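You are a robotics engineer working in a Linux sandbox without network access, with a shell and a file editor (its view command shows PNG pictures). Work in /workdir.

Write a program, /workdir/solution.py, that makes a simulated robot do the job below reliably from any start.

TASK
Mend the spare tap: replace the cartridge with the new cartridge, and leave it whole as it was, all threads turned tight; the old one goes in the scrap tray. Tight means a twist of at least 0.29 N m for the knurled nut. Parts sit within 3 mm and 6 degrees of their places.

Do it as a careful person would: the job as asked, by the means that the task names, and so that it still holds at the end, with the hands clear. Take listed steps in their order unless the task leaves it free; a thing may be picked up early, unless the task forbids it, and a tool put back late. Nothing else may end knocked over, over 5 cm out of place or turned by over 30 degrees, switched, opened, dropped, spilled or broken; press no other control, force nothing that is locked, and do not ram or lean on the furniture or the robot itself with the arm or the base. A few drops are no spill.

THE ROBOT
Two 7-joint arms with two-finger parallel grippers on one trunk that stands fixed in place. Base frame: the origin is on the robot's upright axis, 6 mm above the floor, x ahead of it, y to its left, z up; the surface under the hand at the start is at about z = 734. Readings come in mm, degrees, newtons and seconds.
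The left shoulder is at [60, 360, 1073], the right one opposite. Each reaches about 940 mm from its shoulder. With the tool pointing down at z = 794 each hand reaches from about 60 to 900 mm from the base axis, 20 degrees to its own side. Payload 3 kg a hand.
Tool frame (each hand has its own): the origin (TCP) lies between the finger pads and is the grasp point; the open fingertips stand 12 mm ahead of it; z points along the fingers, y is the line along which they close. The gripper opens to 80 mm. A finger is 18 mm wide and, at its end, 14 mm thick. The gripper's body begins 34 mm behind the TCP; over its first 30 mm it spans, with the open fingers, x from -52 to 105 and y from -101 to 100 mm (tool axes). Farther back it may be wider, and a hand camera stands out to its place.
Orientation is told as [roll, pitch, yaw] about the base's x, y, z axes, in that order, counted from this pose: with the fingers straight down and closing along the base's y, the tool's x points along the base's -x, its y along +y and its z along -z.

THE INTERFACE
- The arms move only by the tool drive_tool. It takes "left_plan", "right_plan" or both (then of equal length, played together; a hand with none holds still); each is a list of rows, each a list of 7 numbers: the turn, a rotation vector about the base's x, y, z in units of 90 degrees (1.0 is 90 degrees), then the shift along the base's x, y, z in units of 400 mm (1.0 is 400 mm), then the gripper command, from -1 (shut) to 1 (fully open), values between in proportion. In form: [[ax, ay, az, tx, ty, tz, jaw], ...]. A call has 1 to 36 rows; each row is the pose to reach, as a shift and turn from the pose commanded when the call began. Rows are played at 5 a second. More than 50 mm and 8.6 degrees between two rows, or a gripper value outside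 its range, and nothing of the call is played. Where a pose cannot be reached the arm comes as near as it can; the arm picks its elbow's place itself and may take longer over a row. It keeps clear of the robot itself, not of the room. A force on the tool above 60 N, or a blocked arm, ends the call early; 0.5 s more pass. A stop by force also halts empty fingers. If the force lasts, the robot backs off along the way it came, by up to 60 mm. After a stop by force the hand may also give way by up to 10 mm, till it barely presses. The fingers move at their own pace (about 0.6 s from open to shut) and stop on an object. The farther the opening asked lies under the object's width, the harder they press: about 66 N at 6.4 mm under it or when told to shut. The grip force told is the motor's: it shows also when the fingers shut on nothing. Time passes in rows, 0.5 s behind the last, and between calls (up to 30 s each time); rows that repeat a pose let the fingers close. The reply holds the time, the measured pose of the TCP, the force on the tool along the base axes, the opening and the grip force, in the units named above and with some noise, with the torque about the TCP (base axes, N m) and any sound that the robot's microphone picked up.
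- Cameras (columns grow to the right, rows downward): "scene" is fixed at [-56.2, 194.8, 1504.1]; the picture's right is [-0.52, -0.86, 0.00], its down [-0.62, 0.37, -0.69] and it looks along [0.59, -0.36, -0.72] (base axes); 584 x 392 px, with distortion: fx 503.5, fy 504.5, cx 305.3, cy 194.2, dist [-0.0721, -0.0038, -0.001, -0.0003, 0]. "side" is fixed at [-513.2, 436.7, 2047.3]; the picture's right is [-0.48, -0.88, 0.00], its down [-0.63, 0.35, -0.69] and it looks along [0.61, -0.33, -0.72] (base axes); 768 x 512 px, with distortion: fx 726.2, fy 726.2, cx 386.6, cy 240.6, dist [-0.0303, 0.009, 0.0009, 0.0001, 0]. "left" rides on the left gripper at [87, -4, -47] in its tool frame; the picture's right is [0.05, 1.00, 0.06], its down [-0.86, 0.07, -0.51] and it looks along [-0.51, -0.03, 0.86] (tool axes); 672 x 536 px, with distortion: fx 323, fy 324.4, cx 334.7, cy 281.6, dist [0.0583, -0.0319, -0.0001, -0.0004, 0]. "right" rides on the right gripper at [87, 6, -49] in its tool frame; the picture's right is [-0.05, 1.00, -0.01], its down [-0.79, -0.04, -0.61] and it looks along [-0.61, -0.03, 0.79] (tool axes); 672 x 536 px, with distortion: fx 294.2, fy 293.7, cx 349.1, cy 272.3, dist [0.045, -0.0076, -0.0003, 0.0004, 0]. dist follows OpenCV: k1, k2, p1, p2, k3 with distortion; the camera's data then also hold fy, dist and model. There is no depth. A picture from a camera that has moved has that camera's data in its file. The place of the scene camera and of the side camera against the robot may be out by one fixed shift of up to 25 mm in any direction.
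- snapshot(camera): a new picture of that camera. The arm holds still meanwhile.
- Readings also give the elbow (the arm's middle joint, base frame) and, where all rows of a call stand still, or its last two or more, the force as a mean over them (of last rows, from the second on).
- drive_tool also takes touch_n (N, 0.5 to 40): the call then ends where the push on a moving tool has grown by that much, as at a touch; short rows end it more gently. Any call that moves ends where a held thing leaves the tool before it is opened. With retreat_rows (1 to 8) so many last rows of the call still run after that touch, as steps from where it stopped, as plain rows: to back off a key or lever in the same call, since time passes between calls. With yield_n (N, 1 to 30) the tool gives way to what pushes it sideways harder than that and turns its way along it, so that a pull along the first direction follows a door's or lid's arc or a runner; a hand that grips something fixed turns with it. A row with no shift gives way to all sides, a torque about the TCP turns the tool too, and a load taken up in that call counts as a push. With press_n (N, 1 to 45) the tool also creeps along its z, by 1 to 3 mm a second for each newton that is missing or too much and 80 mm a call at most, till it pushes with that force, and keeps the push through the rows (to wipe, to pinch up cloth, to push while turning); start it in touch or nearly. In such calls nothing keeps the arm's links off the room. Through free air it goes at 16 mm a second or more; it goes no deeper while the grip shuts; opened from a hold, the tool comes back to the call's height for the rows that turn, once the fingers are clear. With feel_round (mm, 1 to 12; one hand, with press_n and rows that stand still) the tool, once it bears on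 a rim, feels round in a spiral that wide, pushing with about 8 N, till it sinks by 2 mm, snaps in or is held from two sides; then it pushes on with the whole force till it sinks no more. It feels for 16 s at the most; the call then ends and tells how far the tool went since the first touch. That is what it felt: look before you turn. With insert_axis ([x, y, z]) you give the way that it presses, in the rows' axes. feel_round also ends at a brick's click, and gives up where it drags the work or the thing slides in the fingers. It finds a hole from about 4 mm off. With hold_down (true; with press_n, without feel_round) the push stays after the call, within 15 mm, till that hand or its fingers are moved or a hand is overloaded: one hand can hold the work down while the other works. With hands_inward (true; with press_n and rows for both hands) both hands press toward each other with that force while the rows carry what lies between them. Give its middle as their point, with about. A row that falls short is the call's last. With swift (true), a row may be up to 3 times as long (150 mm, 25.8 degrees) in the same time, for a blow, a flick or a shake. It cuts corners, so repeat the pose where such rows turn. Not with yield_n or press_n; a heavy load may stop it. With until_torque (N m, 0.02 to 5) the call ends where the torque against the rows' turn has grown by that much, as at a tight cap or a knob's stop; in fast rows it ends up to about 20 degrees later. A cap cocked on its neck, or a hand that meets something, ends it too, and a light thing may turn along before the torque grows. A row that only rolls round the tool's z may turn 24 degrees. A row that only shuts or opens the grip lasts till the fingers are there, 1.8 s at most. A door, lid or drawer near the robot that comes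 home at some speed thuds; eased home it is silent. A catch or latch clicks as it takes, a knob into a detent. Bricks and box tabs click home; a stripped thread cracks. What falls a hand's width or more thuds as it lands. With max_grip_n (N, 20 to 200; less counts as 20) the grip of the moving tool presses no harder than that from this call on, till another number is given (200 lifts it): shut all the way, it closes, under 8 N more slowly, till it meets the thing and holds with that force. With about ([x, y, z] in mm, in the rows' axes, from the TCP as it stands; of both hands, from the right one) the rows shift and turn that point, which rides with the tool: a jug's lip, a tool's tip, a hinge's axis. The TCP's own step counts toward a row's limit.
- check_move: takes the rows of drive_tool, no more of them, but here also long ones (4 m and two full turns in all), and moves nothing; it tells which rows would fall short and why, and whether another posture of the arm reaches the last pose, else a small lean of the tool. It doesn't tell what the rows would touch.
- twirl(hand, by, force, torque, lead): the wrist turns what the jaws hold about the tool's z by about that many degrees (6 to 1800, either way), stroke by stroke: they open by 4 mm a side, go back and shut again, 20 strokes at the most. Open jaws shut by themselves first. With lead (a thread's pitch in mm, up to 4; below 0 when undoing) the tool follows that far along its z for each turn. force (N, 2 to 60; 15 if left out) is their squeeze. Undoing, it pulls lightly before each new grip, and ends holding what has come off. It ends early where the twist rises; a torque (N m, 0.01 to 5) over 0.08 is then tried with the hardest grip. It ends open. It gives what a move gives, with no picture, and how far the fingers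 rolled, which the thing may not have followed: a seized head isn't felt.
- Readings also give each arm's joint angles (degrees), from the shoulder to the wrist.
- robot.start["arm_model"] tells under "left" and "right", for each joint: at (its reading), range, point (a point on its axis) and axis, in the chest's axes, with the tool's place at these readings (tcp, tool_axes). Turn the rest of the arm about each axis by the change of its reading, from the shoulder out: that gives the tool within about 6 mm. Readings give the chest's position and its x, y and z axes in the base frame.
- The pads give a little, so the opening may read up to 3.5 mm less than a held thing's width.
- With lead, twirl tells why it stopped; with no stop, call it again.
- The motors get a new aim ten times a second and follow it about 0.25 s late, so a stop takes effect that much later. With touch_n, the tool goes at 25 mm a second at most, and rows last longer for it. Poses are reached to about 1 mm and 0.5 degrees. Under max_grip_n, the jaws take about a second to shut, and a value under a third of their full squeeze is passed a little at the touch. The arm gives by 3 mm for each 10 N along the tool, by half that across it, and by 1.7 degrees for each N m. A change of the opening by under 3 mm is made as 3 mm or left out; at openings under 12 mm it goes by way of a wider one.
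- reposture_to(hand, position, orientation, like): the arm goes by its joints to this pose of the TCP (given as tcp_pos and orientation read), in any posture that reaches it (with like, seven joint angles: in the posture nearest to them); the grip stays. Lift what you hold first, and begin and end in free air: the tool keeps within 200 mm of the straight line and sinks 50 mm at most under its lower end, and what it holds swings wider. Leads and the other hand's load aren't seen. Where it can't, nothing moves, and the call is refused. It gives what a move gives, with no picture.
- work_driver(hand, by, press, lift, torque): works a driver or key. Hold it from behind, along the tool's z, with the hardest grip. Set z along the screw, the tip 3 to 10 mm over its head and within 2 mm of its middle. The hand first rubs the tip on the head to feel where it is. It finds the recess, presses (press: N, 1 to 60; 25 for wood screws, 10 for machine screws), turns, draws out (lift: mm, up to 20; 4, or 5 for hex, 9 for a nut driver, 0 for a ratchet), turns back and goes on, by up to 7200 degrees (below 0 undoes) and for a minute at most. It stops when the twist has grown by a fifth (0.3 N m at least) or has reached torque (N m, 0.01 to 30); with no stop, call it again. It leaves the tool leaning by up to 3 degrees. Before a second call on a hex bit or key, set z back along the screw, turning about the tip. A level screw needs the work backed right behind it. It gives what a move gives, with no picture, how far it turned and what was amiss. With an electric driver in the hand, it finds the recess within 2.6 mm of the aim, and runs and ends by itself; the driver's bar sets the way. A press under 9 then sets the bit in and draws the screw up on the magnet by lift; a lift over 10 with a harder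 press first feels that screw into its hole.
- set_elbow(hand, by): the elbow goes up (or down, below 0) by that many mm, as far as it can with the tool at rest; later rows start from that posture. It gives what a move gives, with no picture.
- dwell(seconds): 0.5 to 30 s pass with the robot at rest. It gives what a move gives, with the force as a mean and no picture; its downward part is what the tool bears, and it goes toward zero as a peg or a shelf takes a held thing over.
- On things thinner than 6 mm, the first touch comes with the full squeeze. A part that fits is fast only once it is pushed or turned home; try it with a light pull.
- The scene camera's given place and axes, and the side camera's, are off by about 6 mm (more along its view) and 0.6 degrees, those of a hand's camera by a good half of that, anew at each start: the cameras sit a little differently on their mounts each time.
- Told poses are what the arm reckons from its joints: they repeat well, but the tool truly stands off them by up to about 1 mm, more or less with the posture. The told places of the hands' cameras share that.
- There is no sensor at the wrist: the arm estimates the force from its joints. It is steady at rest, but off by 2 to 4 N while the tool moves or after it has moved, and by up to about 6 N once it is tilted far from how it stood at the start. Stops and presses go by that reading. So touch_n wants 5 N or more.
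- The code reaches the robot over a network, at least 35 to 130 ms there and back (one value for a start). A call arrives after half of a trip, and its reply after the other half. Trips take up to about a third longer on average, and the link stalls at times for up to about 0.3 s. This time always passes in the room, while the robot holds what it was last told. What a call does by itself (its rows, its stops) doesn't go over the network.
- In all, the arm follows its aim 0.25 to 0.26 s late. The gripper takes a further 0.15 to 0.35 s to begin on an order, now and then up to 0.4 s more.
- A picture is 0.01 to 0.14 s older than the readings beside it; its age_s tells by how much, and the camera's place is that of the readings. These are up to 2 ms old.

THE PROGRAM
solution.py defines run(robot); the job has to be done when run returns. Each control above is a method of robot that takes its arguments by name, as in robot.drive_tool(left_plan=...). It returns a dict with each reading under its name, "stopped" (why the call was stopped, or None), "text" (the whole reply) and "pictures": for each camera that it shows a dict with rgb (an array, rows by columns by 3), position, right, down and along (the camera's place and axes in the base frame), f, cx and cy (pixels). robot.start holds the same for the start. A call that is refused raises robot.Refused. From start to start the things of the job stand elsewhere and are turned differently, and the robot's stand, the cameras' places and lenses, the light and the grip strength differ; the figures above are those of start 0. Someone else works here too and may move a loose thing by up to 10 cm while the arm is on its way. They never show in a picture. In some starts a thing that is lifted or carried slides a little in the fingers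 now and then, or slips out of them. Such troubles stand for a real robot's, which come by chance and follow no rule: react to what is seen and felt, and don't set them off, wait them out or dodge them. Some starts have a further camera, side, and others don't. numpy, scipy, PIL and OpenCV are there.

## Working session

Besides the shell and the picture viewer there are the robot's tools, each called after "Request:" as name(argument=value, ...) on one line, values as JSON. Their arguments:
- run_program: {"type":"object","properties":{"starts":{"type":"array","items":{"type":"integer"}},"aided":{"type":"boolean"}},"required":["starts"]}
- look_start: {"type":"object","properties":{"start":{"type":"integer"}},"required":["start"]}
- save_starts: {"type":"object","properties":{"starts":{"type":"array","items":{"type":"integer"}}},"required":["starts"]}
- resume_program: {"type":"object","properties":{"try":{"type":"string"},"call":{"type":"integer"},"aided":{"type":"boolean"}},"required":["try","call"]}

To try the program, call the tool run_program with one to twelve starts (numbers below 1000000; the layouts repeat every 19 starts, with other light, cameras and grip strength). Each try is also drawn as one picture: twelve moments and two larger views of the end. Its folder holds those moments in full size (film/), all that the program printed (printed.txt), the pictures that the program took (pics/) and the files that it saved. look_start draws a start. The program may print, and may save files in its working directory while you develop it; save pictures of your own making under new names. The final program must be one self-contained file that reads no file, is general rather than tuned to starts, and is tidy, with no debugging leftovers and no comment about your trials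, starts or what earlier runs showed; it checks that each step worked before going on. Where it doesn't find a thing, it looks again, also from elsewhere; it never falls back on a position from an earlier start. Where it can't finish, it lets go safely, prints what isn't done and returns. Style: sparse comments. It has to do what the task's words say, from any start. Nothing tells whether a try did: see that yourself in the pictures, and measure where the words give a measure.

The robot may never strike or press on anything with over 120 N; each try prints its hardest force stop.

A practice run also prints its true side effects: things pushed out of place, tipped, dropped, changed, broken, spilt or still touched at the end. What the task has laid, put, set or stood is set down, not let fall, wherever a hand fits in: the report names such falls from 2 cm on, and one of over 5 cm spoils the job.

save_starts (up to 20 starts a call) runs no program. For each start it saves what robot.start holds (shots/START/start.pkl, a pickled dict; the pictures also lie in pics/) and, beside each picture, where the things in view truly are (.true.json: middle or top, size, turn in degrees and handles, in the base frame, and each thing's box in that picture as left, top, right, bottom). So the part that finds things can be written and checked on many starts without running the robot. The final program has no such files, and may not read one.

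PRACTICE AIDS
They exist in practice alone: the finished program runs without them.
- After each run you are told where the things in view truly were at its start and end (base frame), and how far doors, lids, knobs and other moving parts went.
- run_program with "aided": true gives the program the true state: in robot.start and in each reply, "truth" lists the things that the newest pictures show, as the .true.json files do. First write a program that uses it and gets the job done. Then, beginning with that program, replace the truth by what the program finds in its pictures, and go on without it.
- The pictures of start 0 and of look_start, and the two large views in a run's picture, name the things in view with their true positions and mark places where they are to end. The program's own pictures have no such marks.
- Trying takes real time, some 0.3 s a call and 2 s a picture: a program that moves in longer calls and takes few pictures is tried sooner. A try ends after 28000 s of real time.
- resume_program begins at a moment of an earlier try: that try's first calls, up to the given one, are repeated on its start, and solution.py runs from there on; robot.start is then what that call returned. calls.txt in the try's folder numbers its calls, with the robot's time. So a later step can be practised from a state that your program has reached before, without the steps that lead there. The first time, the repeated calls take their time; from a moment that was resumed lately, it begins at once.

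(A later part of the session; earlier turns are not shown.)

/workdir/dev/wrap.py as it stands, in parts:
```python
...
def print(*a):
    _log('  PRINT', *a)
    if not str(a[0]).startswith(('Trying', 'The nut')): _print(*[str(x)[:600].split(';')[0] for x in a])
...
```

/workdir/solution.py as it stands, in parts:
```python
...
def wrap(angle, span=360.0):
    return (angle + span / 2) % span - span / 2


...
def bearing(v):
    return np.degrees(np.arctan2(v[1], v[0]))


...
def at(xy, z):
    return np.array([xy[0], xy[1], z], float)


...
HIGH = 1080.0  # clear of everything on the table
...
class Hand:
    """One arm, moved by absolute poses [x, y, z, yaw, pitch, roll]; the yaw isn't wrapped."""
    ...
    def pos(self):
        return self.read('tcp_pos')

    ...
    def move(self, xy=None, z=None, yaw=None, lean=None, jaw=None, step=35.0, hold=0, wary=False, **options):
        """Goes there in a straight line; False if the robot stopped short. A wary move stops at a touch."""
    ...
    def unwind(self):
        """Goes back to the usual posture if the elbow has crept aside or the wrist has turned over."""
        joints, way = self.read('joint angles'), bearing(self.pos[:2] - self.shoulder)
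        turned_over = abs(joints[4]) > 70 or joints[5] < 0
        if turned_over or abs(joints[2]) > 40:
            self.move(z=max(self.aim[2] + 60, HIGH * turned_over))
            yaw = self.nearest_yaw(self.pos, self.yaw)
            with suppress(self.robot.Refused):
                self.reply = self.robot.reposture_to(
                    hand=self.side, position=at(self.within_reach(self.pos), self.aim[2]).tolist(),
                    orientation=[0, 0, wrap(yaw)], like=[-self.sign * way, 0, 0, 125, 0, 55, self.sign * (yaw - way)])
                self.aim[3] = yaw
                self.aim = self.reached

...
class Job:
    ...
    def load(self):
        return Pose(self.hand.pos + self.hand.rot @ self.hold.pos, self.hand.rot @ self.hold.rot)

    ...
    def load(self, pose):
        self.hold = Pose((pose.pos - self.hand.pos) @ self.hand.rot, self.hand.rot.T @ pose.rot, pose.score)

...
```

View /workdir/my/x.png

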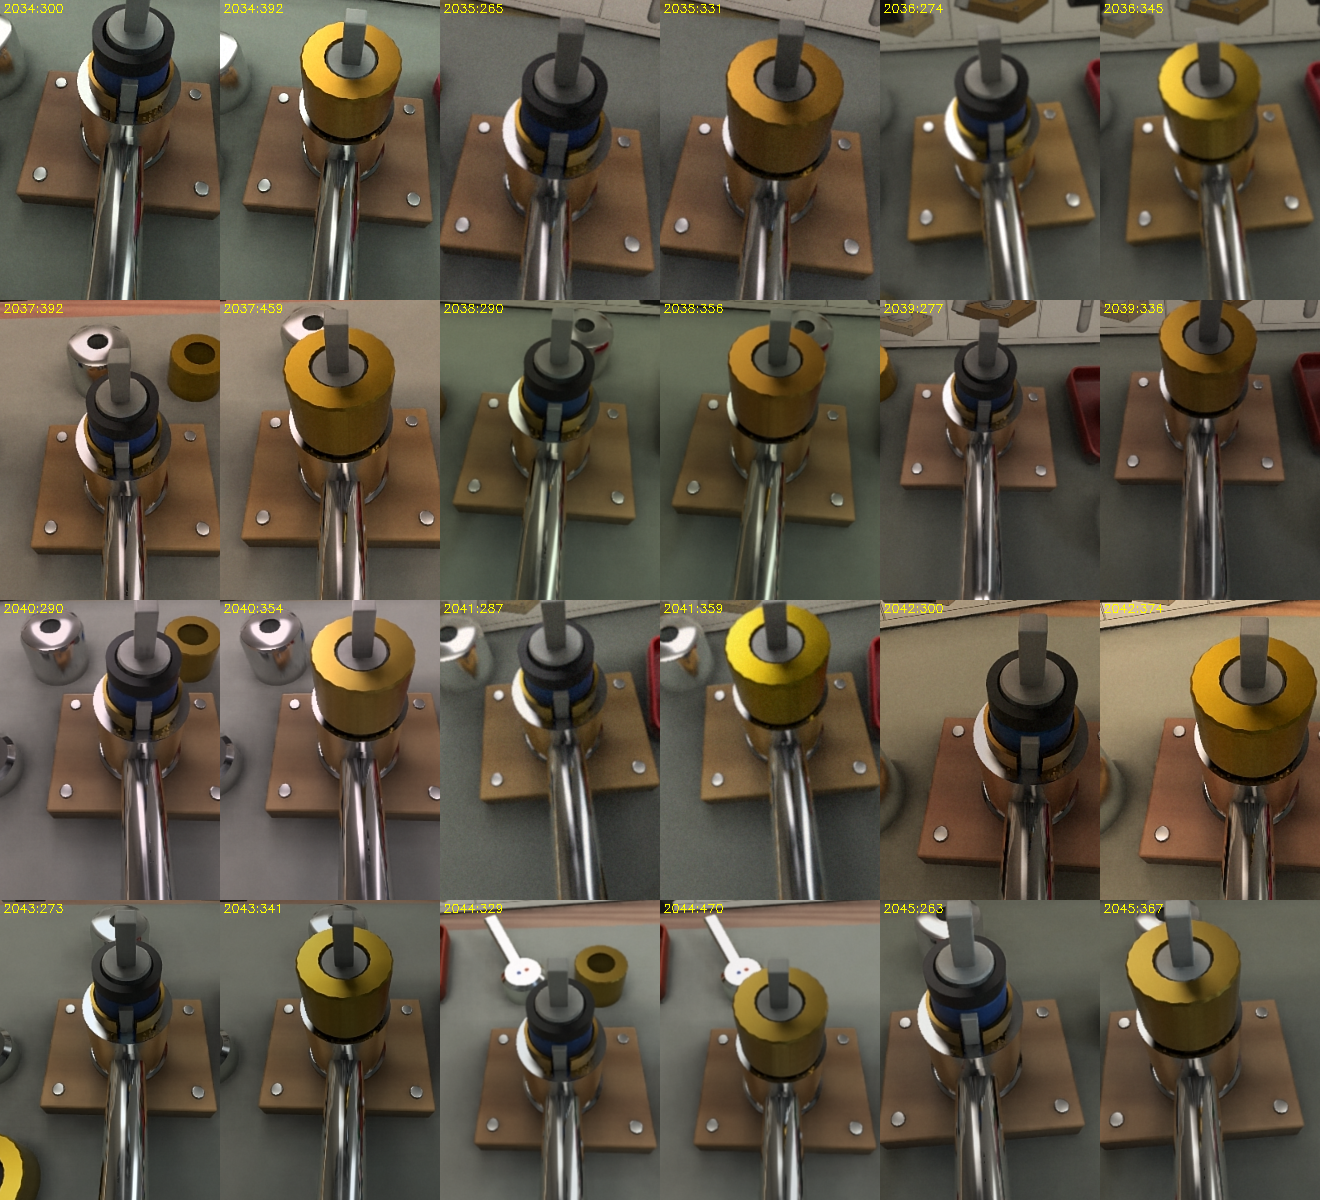

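```bash
cd /workdir && cat src/c_bench.py && sed -n 1,330p src/d_job.py
```

```text
class Bench:
    """What is known of the table, and the choices that follow from it."""

    def __init__(self, tap, scale):
        self.tap, self.scale = tap, scale
        self.tray = self.neutral = self.mat = self.room = None
        self.cloud = np.zeros((0, 3))
        self.places = {}

    def level(self, height):
        return self.tap.pos[2] + height * self.scale

    def seat(self, part):
        return Pose(at(self.tap.pos, self.level(part.seat)), self.tap.rot)

    def grip_height(self, part):
        return max(part.grip * self.scale, FINGERTIPS + 1.4, (STEM_TOP - part.seat) * self.scale - 30)

    def gape(self, width, play=PLAY):
        return min(width * self.scale + play, 80)

    def in_tray(self, point, half=42):
        return abs((point - self.tray.pos) @ self.tray.rot)[:2].max() < half

    def floors(self, spot):
        """The points under a spot on which a part may rest."""
        beyond = (abs((spot - self.tap.pos) @ self.tap.rot)[:2] / self.scale - (45, 59)).max()
        heights = [TRAY_FLOOR * self.in_tray(spot)] + [PLATE_TOP] * int(beyond < 30 or self.in_tray(spot, 65))
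        return [at(spot, self.level(height)) for height in heights]

    def stood(self, pose):
        floor = min(self.floors(pose.pos), key=lambda point: abs(point[2] - pose.pos[2]))
        return Pose(floor, turned(pose.yaw))

    def note_surroundings(self, views):
        cloud = np.unique(np.round(point_cloud(views) / 6) * 6, axis=0)
        cloud = cloud[cKDTree(cloud).query_ball_point(cloud, 30, return_length=True) >= 8]
        keep = (abs((cloud - self.tap.pos) @ self.tap.rot + 40 * X)[:, :2] - (115, 75)).max(1) > 0
        keep &= (cloud[:, 2] > self.level(28)) & (apart(cloud, self.tap.pos) < 750)
        for pose, radius, height in ((self.tray, 80, 45), (self.places[NEW], 35, 100)):
            keep &= (apart(cloud, pose.pos) > radius) | (cloud[:, 2] > self.level(height))
        self.cloud = np.unique(np.round(cloud[keep] / 12) * 12, axis=0)

    def stack(self, but=None):
        """Points of the tap's body and of the parts that are on it."""
        points = [hoop(27, height) for height in (20, 40, 60, 80)] + [hoop(21, NECK_TOP)]
        points += [part.bulk + part.seat * Z for part in (HANDLE, DOME, NUT, *CARTRIDGES)
                   if part not in self.places and part is not but]
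        return self.tap.place(self.scale * np.vstack(points))

    def loose(self, but=None):
        return [pose.place(self.scale * part.bulk) for part, pose in self.places.items() if part is not but]

    def credit(self, part, views, pose):
        """How far to believe a pose, going by the part's colour, the hole in its top and what else is there."""
        if part in CARTRIDGES:
            barrel = pose.place(self.scale * (part.middle + hoop(8, -8)))
            if (max(blueness(view, barrel, self.neutral) for view in views) > 0.25) != (part is NEW):
                return 0.0
        if part in TOP_HOLES and pose.tilt < 30 and refine(TOP_HOLES[part], self.scale, views, pose).score < 0.3:
            return 0.5
        points = (pose.place(self.scale * part.bulk) - self.tap.pos) @ self.tap.rot / self.scale
        sunk = (points[:, 2] < PLATE_TOP * (abs(points[:, :2]) < (39, 54)).all(1) - 5).any()
        taken = any(apart(place.place(self.scale * other.middle), pose.place(self.scale * part.middle)) < 22
                    for other, place in self.places.items() if other is not part)
        return 0.5 if sunk or taken else 1.0

    def spout(self):
        return self.tap.place(self.scale * SPOUT)

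    def obstacles(self, but=None):
        plate = self.tap.place(self.scale * lattice(spread(45, 11), spread(60, 12), [PLATE_TOP]))
        things = [plate, self.spout(), self.stack(but), self.cloud]
        if self.tray:
            rim = lattice(spread(48, 12), spread(48, 12), [TRAY_TOP])
            things.append(self.tray.place(rim[abs(rim[:, :2]).max(1) > 40]))
            if OLD not in self.places and but is not OLD:
                things.append(self.tray.place(OLD.bulk + TRAY_FLOOR * Z))
        return np.vstack(things + self.loose(but))

    def base(self, part, hold, rot):
        """From the TCP to the point that would rest on a table under the middle of a held part."""
        return at(rot @ hold.place(self.scale * part.middle), (hold.place(self.scale * part.bulk) @ rot[2]).min())

    def tray_spots(self, hand):
        """Points of the tray's floor, each with a merit."""
        spots = self.tray.place(lattice(spread(15, 5), spread(15, 5), [TRAY_FLOOR]))
        spots = spots[hand.spare_reach(spots) > -5]
        return spots, 20 * np.minimum(hand.spare_reach(spots), 5) - 3 * apart(spots, self.tray.pos)

    def mat_spots(self, hands, part, shun=None):
        """Bare points of the mat that the hands reach, each with a merit."""
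        reach = np.min([hand.spare_reach(self.mat) for hand in hands], 0)
        merit = 0.5 * np.minimum(self.room, 50) + np.minimum(reach, 90) - apart(self.mat, self.tap.pos)
        if shun:
            merit += 5 * np.minimum(apart(self.mat, shun.pos), 170)
        usable = (self.room > part.radius * self.scale + 6) & (reach > 10)
        return self.mat[usable], merit[usable]

    def best_spots(self, spots, merit, hands, part, hold, lean, gape):
        """Spots and yaws with room for a held part and the open hand, the best first."""
        obstacles = self.obstacles(part)
        near, choices = cKDTree(obstacles[obstacles[:, 2] < self.level(100), :2]), []
        for yaw in np.linspace(*hands[0].yaw_range(self.tap.pos), 21)[2:-2] if len(spots) else ():
            rot = turned(yaw, *lean)
            tcps = spots - self.base(part, hold, rot)
            margin = near.query((tcps[:, None] + hold.place(self.scale * part.bulk[::2]) @ rot.T)[..., :2])[0].min(1)
            gap = np.minimum(margin - 3, clearance(obstacles, tcps, rot, gape))
            gap = np.minimum(gap, near.query(spots[:, :2])[0] - part.radius * self.scale - 3)
            axis = rot @ hold.rot[:, 2]
            later = turned(bearing(axis), 50) if axis[2] < 0.5 else turned(yaw)
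            later_gap = np.minimum(clearance(obstacles, tcps, later, gape),
                                   hands[-1].spare_reach(tcps + 200 * later[:, 2]))
            worth = (merit + 40 * np.minimum(gap, 12) + 10 * np.minimum(later_gap, 12) + 2 * np.minimum(margin, 25)
                     - 0.1 * abs(yaw - hands[0].yaw))
            if gap[worth.argmax()] > 1:
                choices.append((worth.max(), spots[worth.argmax()], yaw))
        return [choice[1:] for choice in sorted(choices, key=lambda choice: -choice[0])]

    def grip_yaw(self, hand, part):
        """The yaw at which to take a standing part straight from above, or None."""
        pose = self.places[part]
        if pose.tilt > 6 or hand.spare_reach(pose.pos) < 0:
            return None
        if part in CARTRIDGES:
            turns = [(quarter + off, 4 * abs(off) + 200 * (not hand.can_face(self.tap.pos, self.tap.yaw + quarter)))
                     for quarter in (0, 90, -90, 180) for off in spread(24, 12)]
        else:
            turns = [(turn, abs(turn) * (part is HANDLE)) for turn in spread(45 if part is HANDLE else 180, 15)]
            turns += [(180 + turn, 60 + abs(turn)) for turn in spread(45, 15)]
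        obstacles, choices = self.obstacles(part), []
        for turn, cost in turns:
            yaw = hand.nearest_yaw(pose.pos, pose.yaw + turn)
            gap = clearance(obstacles, pose.pos + self.grip_height(part) * Z, turned(yaw), self.gape(part.width))[0]
            fits = part is not HANDLE or hand.can_face(self.tap.pos, self.tap.yaw + turn)
            if gap > 1 and fits and hand.can_face(pose.pos, pose.yaw + turn):
                choices.append((25 * min(gap, 8) - cost - 0.1 * abs(wrap(turn)), yaw))
        return max(choices)[1] if choices else None

    def leaning_grasps(self, part, least_room):
        """Grasps across a part as it lies, with their width and the lean that best stands it up; the best first."""
        pose = self.places[part]
        obstacles = np.vstack([self.obstacles(part)] + [pose.place(self.scale * LEVER)] * (part is HANDLE))
        obstacles = obstacles[np.argsort(apart(obstacles, pose.pos))[:900]]
        body, floor = pose.place(self.scale * part.bulk), self.floors(pose.pos)[0][2]
        leans = lattice(spread(60, 4), spread(32, 4))[:, :2]
        ups = np.array([turned(0, *lean)[2] for lean in leans])
        bottoms = {width: gripper_bottom(ups, self.gape(width)) for _, width in part.girths}
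        sides = heading(np.array([80, -80]) if part is HANDLE else spread(180, 10))

        def options(rot, gain):
            for (height, width), back in product(part.girths, (0, 4, 8)):
                tcp, gape = pose.place(self.scale * height * Z) + back * rot[:, 2], self.gape(width, TIGHT_PLAY)
                gap = tcp[2] + gripper_bottom(rot[2], gape)[0] - floor
                tcp[2] += max(1.3 - gap, 0)
                held = (body - tcp) @ rot
                later = bottoms[width] - (held @ ups.T).min(0)
                worth = np.where(later > 0.5, gain + 6 * np.minimum(later, 4), -np.inf)
                under_palm = (held[:, 2] - 10 * (abs(held[:, 0]) > 25)).max() < 31
                if back - gap < min(0.3 * width, 8.5) and np.isfinite(worth.max()) and under_palm:
                    room = clearance(obstacles, tcp, rot, gape)[0]
                    ease = 8 * min(gap, 3) + (6 * min(room, 7) if room > 1 else 100 * room - 600)
                    if room > least_room:
                        yield (worth.max() + ease - 0.3 * back ** 2 + 0.5 * width,
                               Pose(tcp, rot), width, tuple(leans[worth.argmax()]))

        choices = []
        for turn, tip in product(spread(180, 15)[1:], spread(180, 5)[1:]):
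            rot = pose.rot @ turned(turn, tip)
            if rot[2, 2] > 0.38:
                inner = ups @ rot.T @ pose.rot
                standing, lying = angle_of(inner[:, 2]), angle_of((inner @ sides.T).max(1))
                gain = np.select([standing < part.safe_tilt, lying < 20], [300 - 4 * standing, -3 * lying], -np.inf)
                gain -= 0.3 * abs(leans).sum(1) + 0.3 * angle_of(rot[2, 2]) + 40 * abs(rot[2, 1])
                choices += sorted(options(rot, gain), key=lambda option: -option[0])[:1]
        return [choice[1:] for choice in sorted(choices, key=lambda choice: -choice[0])]


SEEN, SURE = 0.22, 0.27
RIB_FAINT, RIB_CLEAR = 0.17, 0.3
NUDGES = ((0, 0, 0), (-1.1, 0, -2.5), (1.1, 0, 2.5), (0, 1, 0), (0, -1, 0), (-2.2, 0, 0), (2.2, 0, 0),
          (-1, -1, 2.5), (1, 1, -2.5), (-1, 1, 0), (1, -1, 0), (0, 0, 5), (0, 0, -5))


class Job:
    def __init__(self, robot):
        self.fitter, self.helper = Hand(robot, 'left'), Hand(robot, 'right')
        self.hand = self.fitter
        self.bench, self.before = None, []
        self.held = self.hold = self.width = None
        self.laid, self.cleared, self.tried, self.attempt = set(), set(), [], 0
        self.seats = {}
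        self.offsets = [0.0]  # how far ahead of the tap's axis the camera saw the parts that were lifted off it

    # Getting about

    def use(self, hand):
        if hand is not self.hand:
            self.hand.stow()
            self.hand = hand

    def safe_height(self, path):
        rots = [turned(*pose[3:]) for pose in path]
        lows = [gripper_bottom(rot[2], 80)[0] for rot in rots] + [self.base(rot)[2] for rot in rots if self.held]
        least = self.bench.stack(self.held)[:, 2].max() + 14 - min(lows)
        if not self.held:
            least = max(least, self.bench.level(HUB_TOP) + 35)
        obstacles = self.bench.obstacles(self.held)
        for height in least + np.arange(0, 180, 15):
            if all(clearance(obstacles, at(pose, height), rot, 80)[0] > 8 for pose, rot in zip(path, rots)):
                break
        return height

    def fly(self, xy, yaw, z=None, lean=PLUMB, jaw=None):
        """Rises clear of everything, crosses over upright and then takes the given lean and height."""
        hand, step = self.hand, 22 if self.held else 40
        goal = np.r_[at(xy, hand.aim[2]), yaw, lean]
        corners = [hand.aim, np.r_[hand.aim[:4], PLUMB], np.r_[goal[:4], PLUMB], goal]
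        height = self.safe_height(np.vstack([np.linspace(a, b, 12) for a, b in zip(corners, corners[1:])]))
        z = height if z is None else z
        if abs(goal - hand.aim).max() > 8:
            hand.rise(height)
            if z < height - 1 or lean != PLUMB:
                hand.go(xy, height, yaw, PLUMB, jaw, step)
            if lean != PLUMB:
                hand.go(lean=lean)
        hand.go(xy, z, yaw, lean, jaw, step, hold=1, wary=z < height - 1)

    # Looking

    def look_at(self, xy, yaw=None, z=None):
        hand = self.hand
        xy = hand.within_reach(xy, 15)
        self.fly(xy, hand.nearest_yaw(xy, hand.yaw if yaw is None else yaw), z)
        return hand.look()

    def look_round(self, xy, count, z=None):
        low, high = self.hand.yaw_range(xy)
        yaws = np.linspace(low + 25, high - 25, count)
        order = 1 if abs(yaws[0] - self.hand.yaw) < abs(yaws[-1] - self.hand.yaw) else -1
        return [self.look_at(xy, yaw, z) for yaw in yaws[::order]][::order]

    def overview(self):
        self.use(self.fitter)
        self.hand.rise(self.bench.level(0) + 300)
        self.hand.go(jaw=80)
        return self.look_round(self.bench.tap.pos, 4, self.bench.level(0) + 300)

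    def sweeps(self):
        """Rows of pictures from high over the table."""
        for x, ys in ((430, (260, 130, 0, -130)), (560, (-130, 0, 130, 260)), (300, (390, 190, -10, -210))):
            self.hand.rise(HIGH)
            views = []
            for y in ys:
                self.hand.move((x, y), HIGH, 0, jaw=80, step=45, hold=1)
                views.append(self.hand.look())
            yield views

    def survey(self):
        self.helper.stow()
        self.before = []
        for views in self.sweeps():
            self.before.append(views)
            table = table_height(point_cloud(views))
            ahead = np.mean([view.eye for view in views], 0) + 200 * X
            guesses = [] if table is None else likely_handles(views, at(ahead, table))
            if any(self.find_tap(guess.pos) for guess in guesses[:3]):
                return self.map_table(views)
        raise Stuck('the tap was not found')

    def find_tap(self, guess):
        """Looks at the handle from several sides, which also shows how the camera sits on the hand."""
        hand = self.hand
        top = guess + HANDLE.height * Z
        hand.move(hand.within_reach(top, 30), top[2] + 135, 0, step=45, hold=1)
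        views = [hand.look()]
        hub = search(HANDLE.core, 1, views, all_round(Pose(guess, np.eye(3)), 30, 60), 20, 14, [Z])
        if hub.score < 0.42 or hand.spare_reach(guess) < 0:
            return False
        sights = [views[0].project(hub.pos + HANDLE.height * Z)]
        ray = views[0].rays(sights[0])[0]
        top = views[0].eye + ray * (top[2] - views[0].eye[2]) / ray[2]
        low, high = hand.yaw_range(top)
        for yaw, rise in zip((low + 130, low + 20, low + 70, high - 130, high - 20, 0), (110, 110, 50, 45, 45, 42)):
            hand.go(top, top[2] + rise, yaw, hold=1)
            view = hand.look()
            seen = search(HANDLE.core, 1, [view], [Pose(top - HANDLE.height * Z, hub.rot)], 14, 12)
            if seen.score > 0.35:
                views.append(view)
                sights.append(view.project(seen.pos + HANDLE.height * Z))
                top = self.adjust_camera(views, sights, top)
        if len(views) < 5:
            return False

        hand.settle(top + 32 * Z, 0, jaw=0)
        hand.go(hold=3)
        for _ in range(3):
            if hand.move(z=top[2] - 2, step=1.6, touch_n=6):
                raise Stuck('the handle was not where it was seen')
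            if hand.pos[2] < top[2] + 22:
                break
        top = self.adjust_camera(views, sights, at(top, hand.pos[2] - FINGERTIPS), felt=True)
        hand.go(z=top[2] + 40)
        hand.go(jaw=80)

        fits = []
        for scale in 1 + spread(0.14, 0.008):
            foot = Pose(top - scale * HUB_TOP * Z, hub.rot)
            fits += [(agreement(PLATE, scale, views, foot.pos, start.rot)[0], scale, start)
                     for start in all_round(foot, 1, 12)]
        _, scale, plate = max(fits, key=lambda fit: fit[0])
        plate = refine(PLATE, scale, views, plate, [Z], [Z])
        scale = (top[2] - plate.pos[2] - scale * PLATE_TOP) / (HUB_TOP - PLATE_TOP)
        handle = top - scale * HANDLE.height * Z
        rot = max((turned(plate.yaw + quarter) for quarter in (0, 90, 180, 270)),
                  key=lambda rot: agreement(HANDLE.shape, scale, views, handle, rot)[0])
        self.bench = Bench(Pose(top - scale * HUB_TOP * Z, rot), scale)
        return plate.score > SEEN

    def adjust_camera(self, views, sights, point, felt=False):
        mount = self.hand.mount

        def misses(x):
            mount[:] = x[:6]
            seen = [view.project(x[6:]) - sight for view, sight in zip(views, sights)]
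            return np.r_[np.ravel(seen), 0.13 * x[:3], 1.6 * x[3:6], (5 if felt else 0.02) * (x[8] - point[2])]

        def slopes(x):
            return np.column_stack([(misses(x + d) - misses(x - d)) / 0.2 for d in 0.1 * np.eye(9)])

        best = least_squares(misses, np.r_[mount, point], slopes, loss='soft_l1').x
        mount[:] = best[:6]
        return best[6:]

    def map_table(self, views):
        bench = self.bench
        self.before.insert(0, self.overview())
        views = views + self.before[0]
        bench.neutral, bench.mat, bench.room = mat_round(views, bench.tap, bench.scale)
        self.find_tray(chain([views], self.sweeps()))
        starts = [Pose(at(spot, bench.level(0)), np.eye(3)) for spot in blue_spots(views, bench.tap.pos, bench.neutral)]
        bench.places[NEW] = search(NEW.core, bench.scale, views, starts + [bench.tap], 20)
        bench.note_surroundings(views)

    def find_tray(self, looks):
        """One picture may confirm the tray's place; a new place takes several."""
        bench = self.bench
        for views in looks:
            tray = see_tray(views, bench.tap.pos, bench.neutral)
            if tray.score > SURE and (len(views) > 1 or apart(tray.pos, bench.tray.pos) < 8):
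                bench.tray = tray
                return
        raise Mishap('the scrap tray was not found')

    def tray_looks(self):
        yield [self.hand.look()]
        yield self.look_round(self.bench.tray.pos, 3)
        yield self.look_round(self.bench.tap.pos, 4, self.bench.level(0) + 300)

    def on_tap(self, part):
        """The part's pose if it is seen on the tap's axis."""
        self.use(self.fitter)
        bench, start, views = self.bench, self.bench.seat(part), []
        start.pos[2] += 10
        z = bench.level(max(part.seat + part.height + 12, STEM_TOP + 20 * bool(self.attempt))) + 24
        for turn in (0, -50, 40):
            views.append(self.look_at(start.pos, start.yaw + turn, z))
            pose = search(part.shape, bench.scale, views, [start], 0, 14)
            score = refine(part.shape, bench.scale, views, pose).score
            if score > SURE:
                return pose
        askew = see_askew(part, bench.scale, views, Pose(start.pos + 10 * Z, start.rot))
        if askew.score > max(SURE, 1.25 * score):
            return askew
        return pose if score > (SEEN if part in CARTRIDGES else 0.9 * SURE) else None

    def find(self, part):
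        self.use(self.fitter)
        best, last = Pose(self.bench.tap.pos, np.eye(3)), self.bench.places.get(part)
        for pose in self.sightings(part, last):
            best = finest([best, pose])
            unmoved = last and max(apart(best.pos, last.pos), apart(best.place(50 * Z), last.place(50 * Z))) < 3
            if best.score > (SEEN if unmoved else SURE):
                break
        if best.score < SEEN:
            raise Mishap('it was not found')
        self.bench.places[part] = best
        return best

    def sightings(self, part, last):
        """Looks for a part where it was left, round about there, and then all over the table."""
        if last and last.tilt < 25 and not self.attempt:
            yield see_standing(part, self.bench.scale, [self.look_at(last.pos, last.yaw)], self.bench.stood(last), 18)
        if last:
            yield self.inspect(part, last.place(self.bench.scale * part.middle))
        for spot in self.suspects(part):
            if spot[0] > 150 and self.hand.spare_reach(spot) > -150:
                with suppress(Mishap):
                    yield self.inspect(part, spot)

    def inspect(self, part, spot):
        bench, floors = self.bench, self.bench.floors(spot)
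        views = [View(view.picture, view.mount, [bench.spout()]) for view in self.look_round(spot, 3)]
        credit = partial(bench.credit, part, views)
        standing = see_standing(part, bench.scale, views, Pose(floors[0], np.eye(3)), 96)
        if standing.score > SEEN and apart(standing.pos, spot) > 15:
            floors += bench.floors(standing.pos)
        standing.score *= credit(standing)
        return finest([standing, see_part(part, bench.scale, views, floors, credit)])

    def suspects(self, part):
        bench = self.bench
        looks = chain([self.overview()], self.sweeps())
        if part is NEW:
            for views in looks:
                yield from blue_spots(views, bench.tap.pos, bench.neutral)[:2]
        else:
            known = [bench.stack(part), bench.seat(HANDLE).place(bench.scale * HANDLE.bulk), *bench.loose(part)]
            for before, views in zip(self.before, looks):
                yield from changed_spots(before, views, bench.tap.pos + part.middle, known)

    def find_rib(self):
        """Looks at the sides of the square stem in turn, till the rib faces the camera."""
        bench, pose = self.bench, self.bench.places[NEW]
        yaws = pose.yaw + np.array([0, 90, 180, 270])
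        contrasts = np.array([0.0 if self.hand.can_face(pose.pos, yaw) else RIB_FAINT for yaw in yaws])
        for k in np.flatnonzero(contrasts == 0):
            if contrasts.max() < RIB_CLEAR:
                view = self.look_at(pose.pos, yaws[k])
                seen = search(NEW.core, bench.scale, [view], [Pose(pose.pos, turned(yaws[k]))], 6)
                if seen.score < SEEN:
                    raise Mishap('it was no longer there')
                contrasts[k] = rib_contrast(view, seen, bench.scale)
        bench.places[NEW] = Pose(pose.pos, turned(yaws[contrasts.argmax()]))

    # Holding

    def base(self, rot):
        return self.bench.base(self.held, self.hold, rot)

    @property
    def foot(self):
        return self.hand.pos + self.base(self.hand.rot)

    @property
    def load(self):
        return Pose(self.hand.pos + self.hand.rot @ self.hold.pos, self.hand.rot @ self.hold.rot)

    @load.setter
    def load(self, pose):
        self.hold = Pose((pose.pos - self.hand.pos) @ self.hand.rot, self.hand.rot.T @ pose.rot, pose.score)

    @property
    def gripping(self):
        return -3.5 < self.hand.opening - self.width * self.bench.scale < 4

    def clamp(self, part):
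        self.hand.move(jaw=0, hold=6 if part.squeeze < 200 else 4, max_grip_n=part.squeeze)
        if not self.gripping:
            self.hand.move(hold=5)
        if not self.gripping:
            raise Mishap('the fingers did not close on it')

    def grasp(self, part, pose, tcp, yaw, width=None, play=PLAY):
        """Comes down along the fingers and takes the part."""
        hand, self.width = self.hand, width or part.width
        back = turned(yaw, *hand.lean)[:, 2]
        hand.settle(tcp + back * ((hand.aim[:3] - tcp) @ back), yaw, jaw=self.bench.gape(self.width, play))
        if not any(hand.move(tcp, tcp[2], yaw, step=5, touch_n=force) or np.linalg.norm(hand.pos - tcp) < 2.5
                   for force in (8, 12)):
            hand.back_off(10, step=5)
            raise Mishap('the fingers met something')
        self.clamp(part)
        self.held, self.load = part, pose
        self.bench.places.pop(part, None)
        self.laid.discard(part)

    def measure_hold(self):
        """Whether the held part was seen between the fingers."""
        if not self.gripping:
            raise Mishap('it slipped out of the fingers')
        pose = see_held(self.held, self.bench.scale, self.hand.look(), self.load, self.hand.rot[:, 1])
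        if pose.score > SEEN:
            self.load = pose
        return pose.score > SEEN

    def check_rib(self):
        """Looks for the rib again on the held cartridge, where nothing hides it."""
        facing = Pose(self.load.pos, self.load.rot @ turned(-self.hold.yaw))
        if (rib_contrast(self.hand.look(), facing, self.bench.scale) > RIB_CLEAR) != (abs(wrap(self.hold.yaw)) < 45):
            raise Mishap('its rib is on another side')

    def release(self):
        part, self.held = self.held, None
        self.hand.move(jaw=self.bench.gape(self.width), hold=4)
        if part in self.bench.places and self.hand.lean == PLUMB:
            self.shake_off(part)
        self.hand.back_off(45, step=12, hold=1)

    def shake_off(self, part):
        """Rocks the open hand if the part has followed a finger, till it stays behind."""
        hand, pose = self.hand, self.bench.places[part]
        for _ in range(4):
            seen = search(part.core or part.shape, self.bench.scale, [hand.look()], [pose], 14)
            drift = (seen.pos - pose.pos) @ hand.rot[:, 1]
            if seen.score < SEEN or abs(drift) < 3:
```

```bash
cd /workdir && sed -n 330,660p src/d_job.py; cat runs/046_start2037/printed.txt
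```

```text
            if seen.score < SEEN or abs(drift) < 3:
                return
            pose.pos = seen.pos
            for pitch in (14, -14, 0):
                hand.move(lean=(pitch, 0), hold=1)
            hand.move(hand.aim[:3] + 5 * np.sign(drift) * hand.rot[:, 1], hold=1)

    def set_down(self, floor):
        """Lowers the held part till it rests, and lets go."""
        hand = self.hand
        hand.move(z=floor + 20 - self.base(hand.rot)[2], step=10, hold=1, wary=True)
        doubt = 12 if self.measure_hold() else 30
        for force in (6, 8, 10):
            touched = not hand.move(z=floor - 10 - self.base(hand.rot)[2], step=2.5, touch_n=force)
            if self.foot[2] < floor + 3:
                break
        if not touched or self.foot[2] > floor + doubt:
            raise Mishap('it did not come to rest')
        self.bench.places[self.held] = self.load
        self.laid.add(self.held)
        self.release()

    def free_spot(self, lean, shun):
        """Where to put the held part: the old cartridge in the tray if this hand gets there, else on the mat."""
        hand, bench, part = self.hand, self.bench, self.held
        hands = [hand] + [self.helper] * (part is OLD) + [self.fitter]
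        for spots, merit in [bench.tray_spots(hand)] * (part is OLD) + [bench.mat_spots(hands, part, shun)]:
            for spot, yaw in bench.best_spots(spots, merit, hands, part, self.hold, lean, bench.gape(self.width)):
                if hand.can_reach(spot - self.base(turned(yaw, *lean)), yaw, lean):
                    return spot, yaw
        raise Mishap('there is no room to put it down')

    def park(self, lean=PLUMB, shun=None):
        for _ in range(4):
            spot, yaw = self.free_spot(lean, shun)
            tcp, tray = spot - self.base(turned(yaw, *lean)), self.bench.tray
            self.fly(tcp, yaw, tcp[2] + 50, lean)
            if self.bench.in_tray(spot) and lean == PLUMB:
                self.find_tray(self.tray_looks())
            if apart(tray.pos, self.bench.tray.pos) < 8 and abs(self.hand.yaw - yaw) < 1:
                return self.set_down(spot[2])
        raise Mishap('the tray did not stay in its place')

    def lift(self, part, room):
        """Takes a part as it lies with either hand. Gives the lean to put it down with, or None if it is hemmed in."""
        bench, hands = self.bench, [self.fitter, self.helper]
        if part is OLD and not len(bench.tray_spots(self.fitter)[0]):
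            hands.reverse()
        for hand, (grip, width, lean) in product(hands, bench.leaning_grasps(part, room)):
            yaw, slant = angles(grip.rot)
            stale = any(other is hand and abs(grip.rot - old.rot).max() < 0.2 and apart(grip.pos, old.pos) < 15
                        for other, old in self.tried)
            if stale or not hand.can_face(grip.pos, yaw) or hand.spare_reach(grip.place(200 * Z)) < 0:
                continue
            self.tried.append((hand, grip))
            self.use(hand)
            yaw, start = hand.nearest_yaw(grip.pos, yaw), grip.place(55 * Z)
            if hand.can_reach(grip.pos, yaw, slant) and hand.can_reach(start, yaw, slant):
                self.fly(start, yaw, start[2], slant, bench.gape(width, TIGHT_PLAY))
                self.grasp(part, bench.places[part], grip.pos, yaw, width, TIGHT_PLAY)
                hand.back_off(55, step=8)
                self.tried.clear()
                return lean
        return None

    def shift(self, part):
        """Puts a part in a better place, standing if there is room for that, or else clears a neighbour away."""
        pose = self.bench.places[part]
        distance = {other: apart(place.pos, pose.pos) for other, place in self.bench.places.items()}
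        near = [other for other in sorted(distance, key=distance.get)
                if distance[other] < 150 and other not in self.cleared | {part, OLD}]
        for room, other in product((1, -4), [part] + near):
            if other is not part:
                self.find(other)
            lean = self.lift(other, room)
            if lean:
                self.cleared.add(other)
                return self.park(lean, None if other is part else pose)
        raise Mishap('neither hand can get at it')

    def pick(self, part):
        bench = self.bench
        for _ in range(6):
            if self.find(part).tilt <= 6 and part is NEW:
                self.find_rib()
            yaw = bench.grip_yaw(self.hand, part)
            if yaw is not None:
                break
            self.shift(part)
        else:
            raise Mishap('it could not be stood up')
        pose, up = bench.places[part], bench.grip_height(part) * Z
        self.fly(pose.pos, yaw, (pose.pos + up)[2] + 45, jaw=bench.gape(part.width))
        pose = search(part.shape, bench.scale, [self.hand.look()], [pose], 10, spins=[Z] * bool(part.core))
        if pose.score < SEEN:
            raise Mishap('it was no longer there')
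        turn = wrap(pose.yaw - yaw) * bool(part.core)
        turn = 90 * round(turn / 90) if part is NEW else turn
        self.grasp(part, Pose(pose.pos, turned(yaw + turn)), pose.pos + up, yaw)
        self.hand.back_off(30, step=10)

    # Working on the tap

    def strokes(self):
        middle = np.mean(self.hand.yaw_range(self.bench.tap.pos))
        return middle - 120, middle + 120

    def regrip(self, z, yaw):
        self.hand.go(z=z)
        self.hand.go(jaw=NUT.width * self.bench.scale + 14, hold=3)
        self.hand.go(self.bench.tap.pos, z, yaw, PLUMB, hold=1)
        self.clamp(NUT)

    def unscrew(self):
        """Turns the nut back under a light pull till it lifts."""
        hand, axis = self.hand, self.bench.tap.pos
        low, high = self.strokes()
        for _ in range(10):
            start, slack = hand.pos[2], hand.aim[2]
            hand.go(axis, slack + 4.5)
            for yaw in np.linspace(low, high, 4)[1:]:
                lead = PITCH * (yaw - low) / 360
                hand.go(axis, slack + 4.5 + lead, yaw)
                if hand.pos[2] > start + lead + 2:
                    hand.move(z=slack + lead + 9, step=1.5, hold=1)
                    if hand.pos[2] > start + lead + 5:
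                        return
            self.regrip(slack + lead, low)
        raise Mishap('it did not come loose')

    def take_off(self, part, pose):
        hand, bench = self.hand, self.bench
        up = bench.grip_height(part) * Z
        if pose.tilt > 10 and not part.core:
            self.grasp(part, pose, pose.place(0.75 * up), wrap(bearing(pose.rot[:, 2]) + 45, 180) - 45)
        elif part is NUT:
            self.grasp(part, pose, pose.place(up), self.strokes()[0])
            self.unscrew()
        else:
            self.grasp(part, pose, pose.place(up), wrap(pose.yaw))
        hand.go(z=hand.aim[2] + 28, step=2.5)
        hand.go(z=max(hand.aim[2], self.safe_height([hand.aim])), step=15, hold=1)
        expected = self.hold.pos
        self.measure_hold()
        if self.hold.tilt < 1.5:
            self.offsets.append(np.clip(self.hold.pos[0] - expected[0], -2, 2))

    def over_tap(self, gap):
        """The TCP, yaw and lean that hold the part upright over its seat."""
        bench, hold = self.bench, self.hold
        entry = at(bench.tap.pos, bench.level(NECK_TOP if self.held is NEW else STEM_TOP) + gap)
        yaw, lean = angles(bench.tap.rot @ hold.rot.T)
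        yaw = self.strokes()[1] if self.held is NUT else self.hand.nearest_yaw(entry, yaw)
        lean = lean if hold.tilt > 1.5 else PLUMB
        return entry - turned(yaw, *lean) @ (hold.pos - np.mean(self.offsets) * X), yaw, lean

    def put_on(self):
        """Brings the held part over the tap and lowers it onto its seat."""
        hand, part = self.hand, self.held
        seat, slack = self.bench.level(part.seat), {NUT: 7.0, RING: 2.5}.get(part, 5.0)
        tcp, yaw, lean = self.over_tap(14)
        self.fly(tcp, yaw, tcp[2], lean)
        if self.measure_hold() and part is NEW:
            self.check_rib()
        tcp, yaw, lean = self.over_tap(6)
        hand.settle(tcp, yaw, lean=lean)
        for ahead, aside, turn in NUDGES:
            tcp, yaw, lean = self.over_tap(0)
            hand.move(tcp + turned(yaw) @ (ahead, aside, 0), None, yaw + turn * bool(part.core), lean)
            hand.move(z=seat - self.hold.pos[2] - 9, step=3, touch_n=part.push)
            if part is NEW and self.load.pos[2] < self.bench.level(NECK_TOP) - 2:
                self.bear_down(seat - self.hold.pos[2] - 3)
            if self.load.pos[2] > seat + slack or not self.gripping:
                self.measure_hold()
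            if self.load.pos[2] < seat + slack:
                return
            hand.move(z=hand.aim[2] + 3)
        hand.move(z=self.over_tap(14)[0][2], step=3)
        raise Mishap('it did not go on')

    def bear_down(self, z):
        """Pushes on to a height with growing force, till the part snaps in, bottoms out or no fit would need more."""
        hand, drag = self.hand, 18
        while hand.pos[2] > z and hand.push < 51 and 'snap' not in hand.sounds:
            height = hand.pos[2]
            if not hand.move(z=hand.aim[2] - 2, hold=1):
                break
            if hand.pos[2] < height - 1:
                drag = max(drag, hand.push)
            if self.held and hand.pos[2] < z + 7.5 and hand.push > drag + 7:
                break
        hand.move(z=hand.pos[2])

    def tighten(self, limit):
        """Turns on in small steps; gives the twist that the nut bore before the pads slipped or it was plenty."""
        hand, twists = self.hand, [0.0]
        for yaw in np.arange(hand.yaw, max(hand.yaw - 20, limit), -1.2)[1:]:
            if not hand.move(yaw=yaw, hold=2) or hand.twist > 2.7 * TIGHT:
                return hand.twist
            twists.append(hand.twist)
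        return np.convolve(twists, np.ones(3) / 3).max()

    def screw_on(self):
        """Turns the nut down. The nearer the twist stays to what is asked, the more strokes have to confirm it."""
        hand, surplus = self.hand, 0.0
        low, high = self.strokes()
        if hand.lean != PLUMB:
            self.regrip(hand.aim[2], high)
        hand.move(z=hand.aim[2] - 2.5)
        for _ in range(16):
            if not hand.move(self.bench.tap.pos, hand.aim[2] - 1, low, until_torque=0.5):
                twist = self.tighten(low - 10)
                surplus += max(twist - TIGHT, 0)
                if surplus > 0.4:
                    return twist
            self.regrip(hand.pos[2], high)
        raise Mishap('it did not come tight')

    def press(self, part):
        """Pushes a loosely set part home with the fingertips."""
        hand, seat = self.hand, self.bench.seat(part)
        top = seat.pos[2] + part.height * self.bench.scale + FINGERTIPS
        hand.settle(at(seat.pos, hand.aim[2]), hand.yaw, lean=PLUMB, jaw=20 if part is DOME else 0)
        hand.go(hold=4)
        hand.move(z=top + 2, step=4, hold=1, wary=True)
        self.bear_down(top - 6)
        hand.move(z=hand.aim[2] + 25, step=5)
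        hand.go(jaw=self.bench.gape(part.width))

    def sits_home(self, part):
        pose = self.on_tap(part)
        if pose is None:
            return False
        slack = 0.9 if part in (DOME, HANDLE) and 'snap' not in self.hand.sounds else 1.8
        return pose.pos[2] - self.seats[OLD if part is NEW else part] < slack

    # The steps

    def remove(self, part):
        if part in self.bench.places:
            return
        pose = self.on_tap(part)
        if pose:
            self.seats.setdefault(part, pose.pos[2])
            self.take_off(part, pose)
            self.park()
        elif part is not OLD or OLD not in self.seats:
            self.find(part)

    def scrap(self):
        for _ in range(5):
            pose = self.find(OLD)
            self.find_tray(self.tray_looks())
            if OLD in self.laid and self.bench.in_tray(pose.place(OLD.middle), 36):
                return
            self.shift(OLD)
        raise Mishap('it is not in the tray')

    def fit(self, part):
        self.remove(part)
        self.pick(part)
        self.hand.sounds = ''
        self.put_on()
        if part is NUT:
            print(f'The nut is tightened with {self.screw_on():.2f} N m.')
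        self.release()
        if (part in (DOME, HANDLE) and 'snap' not in self.hand.sounds) or (part is NEW and not self.sits_home(part)):
            self.press(part)
        if not self.sits_home(part):
            raise Mishap('it does not sit in its place')

    def recover(self):
        """Empties the hand and draws it back."""
        hand, part = self.hand, self.held
        if not (part and self.gripping):
            self.held = None
            hand.move(jaw=max(hand.jaw, hand.opening + 15), hold=3)
            hand.back_off(40, step=10)
            hand.move(jaw=80)
        elif apart(self.foot, self.bench.tap.pos) < 12 and self.foot[2] < self.bench.stack(part)[:, 2].max() - 4:
            self.release()
        else:
            self.bench.room[apart(self.bench.mat, self.foot) < 40] = 0
            self.park(hand.lean)

    def give_up(self):
        with suppress(Mishap):
            self.recover()
        if self.held:
            self.hand.move(z=self.bench.level(0), step=5, touch_n=8)
            self.release()

    def persist(self, words, step, *args):
        """Whether the step worked within a few attempts."""
        self.cleared.clear()
        for self.attempt in range(8):
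            try:
                if self.attempt:
                    self.recover()
                step(*args)
                return True
            except Mishap as mishap:
                print(f'Trying to {words}: {mishap}.')
        self.give_up()
        return False

    def steps(self):
        return [('find the tap, the tray and the new cartridge', self.survey),
                *((f'take off the {part.name}', self.remove, part) for part in (HANDLE, DOME, NUT, RING, OLD)),
                ('put the old cartridge in the scrap tray', self.scrap),
                *((f'fit the {part.name}', self.fit, part) for part in (NEW, RING, NUT, DOME, HANDLE)),
                ('see that the old cartridge is still in the tray', self.scrap)]


def run(robot):
    job = Job(robot)
    undone = [words for words, *_ in job.steps()]
    try:
        for words, step, *args in job.steps():
            if job.persist(words, step, *args):
                undone.remove(words)
            elif step != job.scrap:
                break
    except (Stuck, Mishap, robot.Refused) as trouble:
        print(f'Stopped: {trouble}.')
        with suppress(Mishap, robot.Refused):
            job.give_up()
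    with suppress(Mishap, robot.Refused):
        job.hand.stow()
    print(f'Not done: {"; ".join(undone)}.' if undone else 'The tap is mended.')
start  [475.0, 154.8, 925.4] [-6.0, 49.5, 157.8] [-0.5, -1.8, -1.6] [13.7, -2.4, 11.3, 147.9, -151.7, 16.7, -25.0] []
drive_tool  [475.2, 155.1, 1078.9] [-5.6, 49.6, 158.1] [-1.6, -1.6, -3.0] [-20.3, -26.1, 33.4, 145.8, -112.8, -13.2, -63.3] []
reposture_to refused it found no way there; nothing moved {'position': array([ 475.,  155., 1080.]), 'orientation': array([  0.,   0., 158.]), 'like': array([  26.,    0.,    0.,  125.,    0.,   55., -176.])}
drive_tool  [475.5, 155.9, 1078.2] [-3.7, 32.4, 157.8] [0.8, -0.1, -1.3] [-40.0, -15.1, 60.2, 123.2, -163.4, -32.6, -9.4] ['left hand out of reach, approached as far as the arm can: row 3 (row 3: joint 5, 6 at its end (1 is at the shoulder); short by 1.0 mm and 4.0 degrees)']
drive_tool  [475.3, 155.7, 1078.1] [-3.6, 32.4, 157.8] [0.7, -0.2, -1.3] [-39.9, -15.1, 60.1, 123.2, -163.4, -32.5, -9.5] ['left hand out of reach, approached as far as the arm can: row 1 (row 1: joint 5, 6 at its end (1 is at the shoulder); short by 12.0 mm and 6.0 degrees)']
reposture_to refused it found no way there; nothing moved {'position': array([ 475.,  156., 1078.]), 'orientation': array([  0.,   0., 158.]), 'like': array([  26.,    0.,    0.,  125.,    0.,   55., -176.])}
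drive_tool  [475.3, 155.5, 1076.6] [-3.6, 32.5, 157.9] [0.3, -0.6, -1.1] [-39.9, -15.0, 60.2, 123.4, -163.3, -32.3, -9.5] ['left hand out of reach, approached as far as the arm can: row 1 (row 1: joint 5, 6 at its end (1 is at the shoulder); short by 1.0 mm and 6.0 degrees)']
the left arm could not rise
```

```bash
cd /workdir && python3 - <<'E'
import pickle,glob
s=pickle.load(open(sorted(glob.glob('shots/*/start.pkl'))[0],'rb'))
for j in s['arm_model']['left']['joints'] if isinstance(s['arm_model']['left'],dict) and 'joints' in s['arm_model']['left'] else [s['arm_model']['left']]: print(j)
E
cat dev/t/arm.py; cat dev/build.sh
cat > /tmp/p.py <<'E'

def _show(tag, s):
    print(tag, (s['stopped'] or '')[:110], *(s.get('left_' + k) for k in ('tcp_pos', 'orientation', 'joint angles')), [l[:200] for l in s['text'].splitlines() if 'reach' in l])
def run(robot):
    h = Hand(robot, 'left'); h.jaw = 0; h.aim[3] -= 360; h.lean = tuple(h.aim[4:])
    h.move(z=HIGH); _show('up', h.reply)
    way = bearing(h.pos[:2] - h.shoulder)
    for yaw in (-190, -170, -150, -120, -90, -73, -40, 0, 40):
        try:
            r = robot.reposture_to(hand='left', position=at(h.pos, HIGH).tolist(), orientation=[0, 0, wrap(yaw)], like=[-way, 0, 0, 125, 0, 55, yaw - way])
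            _show(f'ok {yaw}', r); print(r['text'][:400]); break
        except robot.Refused as e:
            print(yaw, e)
E
cat src/[a-z]_*.py /tmp/p.py > solution.py
```

```text
{'at': [11.15, 12.42, 5.35, 101.35, -1.27, 66.31, 16.84], 'range': [[-164.0, 164.0], [-99.0, 99.0], [-164.0, 164.0], [6.0, 174.0], [-164.0, 164.0], [-33.0, 179.0], [-209.0, 119.0]], 'point': [[60.0, 360.0, 0.0], [60.0, 360.0, 0.0], [126.7, 346.9, 308.6], [203.9, 323.8, 290.9], [572.6, 213.8, 212.1], [572.6, 213.8, 212.1], [656.8, 188.3, 105.0]], 'axis': [[0.0, 0.0, -1.0], [0.1933, 0.9811, 0.0], [-0.211, 0.0416, -0.9766], [0.2819, 0.9592, -0.0201], [-0.8761, 0.2659, 0.4021], [0.2905, 0.9569, 0.0002], [0.0003, -0.0003, 1.0]], 'slides': [False, False, False, False, False, False, False], 'tcp': [656.7, 188.3, 5.0], 'tool_axes': [[-1.0, 0.0008, 0.0003], [0.0008, 1.0, 0.0003], [-0.0003, 0.0003, -1.0]]}
import pickle, numpy as np
from scipy.spatial.transform import Rotation as R
from scipy.optimize import least_squares
m=pickle.load(open('/workdir/shots/3/start.pkl','rb'))['arm_model']['left']
def fk(q):
    p=np.array(m['tcp']); A=np.eye(3)
    for k in range(6,-1,-1):
        r=R.from_rotvec(np.radians(q[k]-m['at'][k])*np.array(m['axis'][k])).as_matrix(); c=np.array(m['point'][k])
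        p=c+r@(p-c); A=r@A
    return p+(0,0,1073),A
def ik(p,ypr,like):
    A=R.from_euler('ZYX',ypr,degrees=True).as_matrix()
    def f(q):
        a,B=fk(q); return np.r_[a-p,300*R.from_matrix(B@A.T).as_rotvec(),0.01*(q-like)]
    return least_squares(f,np.array(like,float)).x
if __name__=='__main__':
  for q0 in ([-20.3,-26.1,33.4,145.8,-112.8,-13.2,-63.3],[13.7,-2.4,11.3,147.9,-151.7,16.7,-25.0],[-39.9,-15.1,60.1,123.2,-163.4,-32.5,-9.5]):
    p0,A=fk(q0); print(p0.round(),R.from_matrix(A).as_euler('ZYX',degrees=True).round())
    for yaw,z in ((-202,1080),(-130,1080),(-73,1080),(-202,1180)):
        p1=np.r_[p0[:2],z]; q1=ik(p1,[yaw,0,0],[26,0,0,125,0,55,yaw+26])
        P=np.array([fk(q)[0] for q in np.linspace(q0,q1,30)])
        print('  ',yaw,z,q1.round(),'side',np.linalg.norm((P-p0)[:,:2],axis=1).max().round(),'sink',(min(p0[2],z)-P[:,2].min()).round(),'up',(P[:,2].max()-z).round())
#!/bin/bash
# build.sh [extra files] : dev build with logging;  build.sh final : the tidy program alone
cd /workdir
if [ "$1" = final ]; then cat src/[a-z]_*.py > solution.py; else
( cat src/[a-z]_*.py; echo; echo "_TRACE_JOB='find_tap map_table measure_hold on_tap take_off set_down find pick put_on screw_on scrap fit park inspect shift press recover remove'.split()
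_TRACE_TOP='see_standing see_part table_height likely_handles see_tray rib_contrast changed_spots'.split()"; cat dev/wrap.py "$@" ) > solution.py; fi
python3 -c "import ast;ast.parse(open('solution.py').read())" && wc -l solution.py
```

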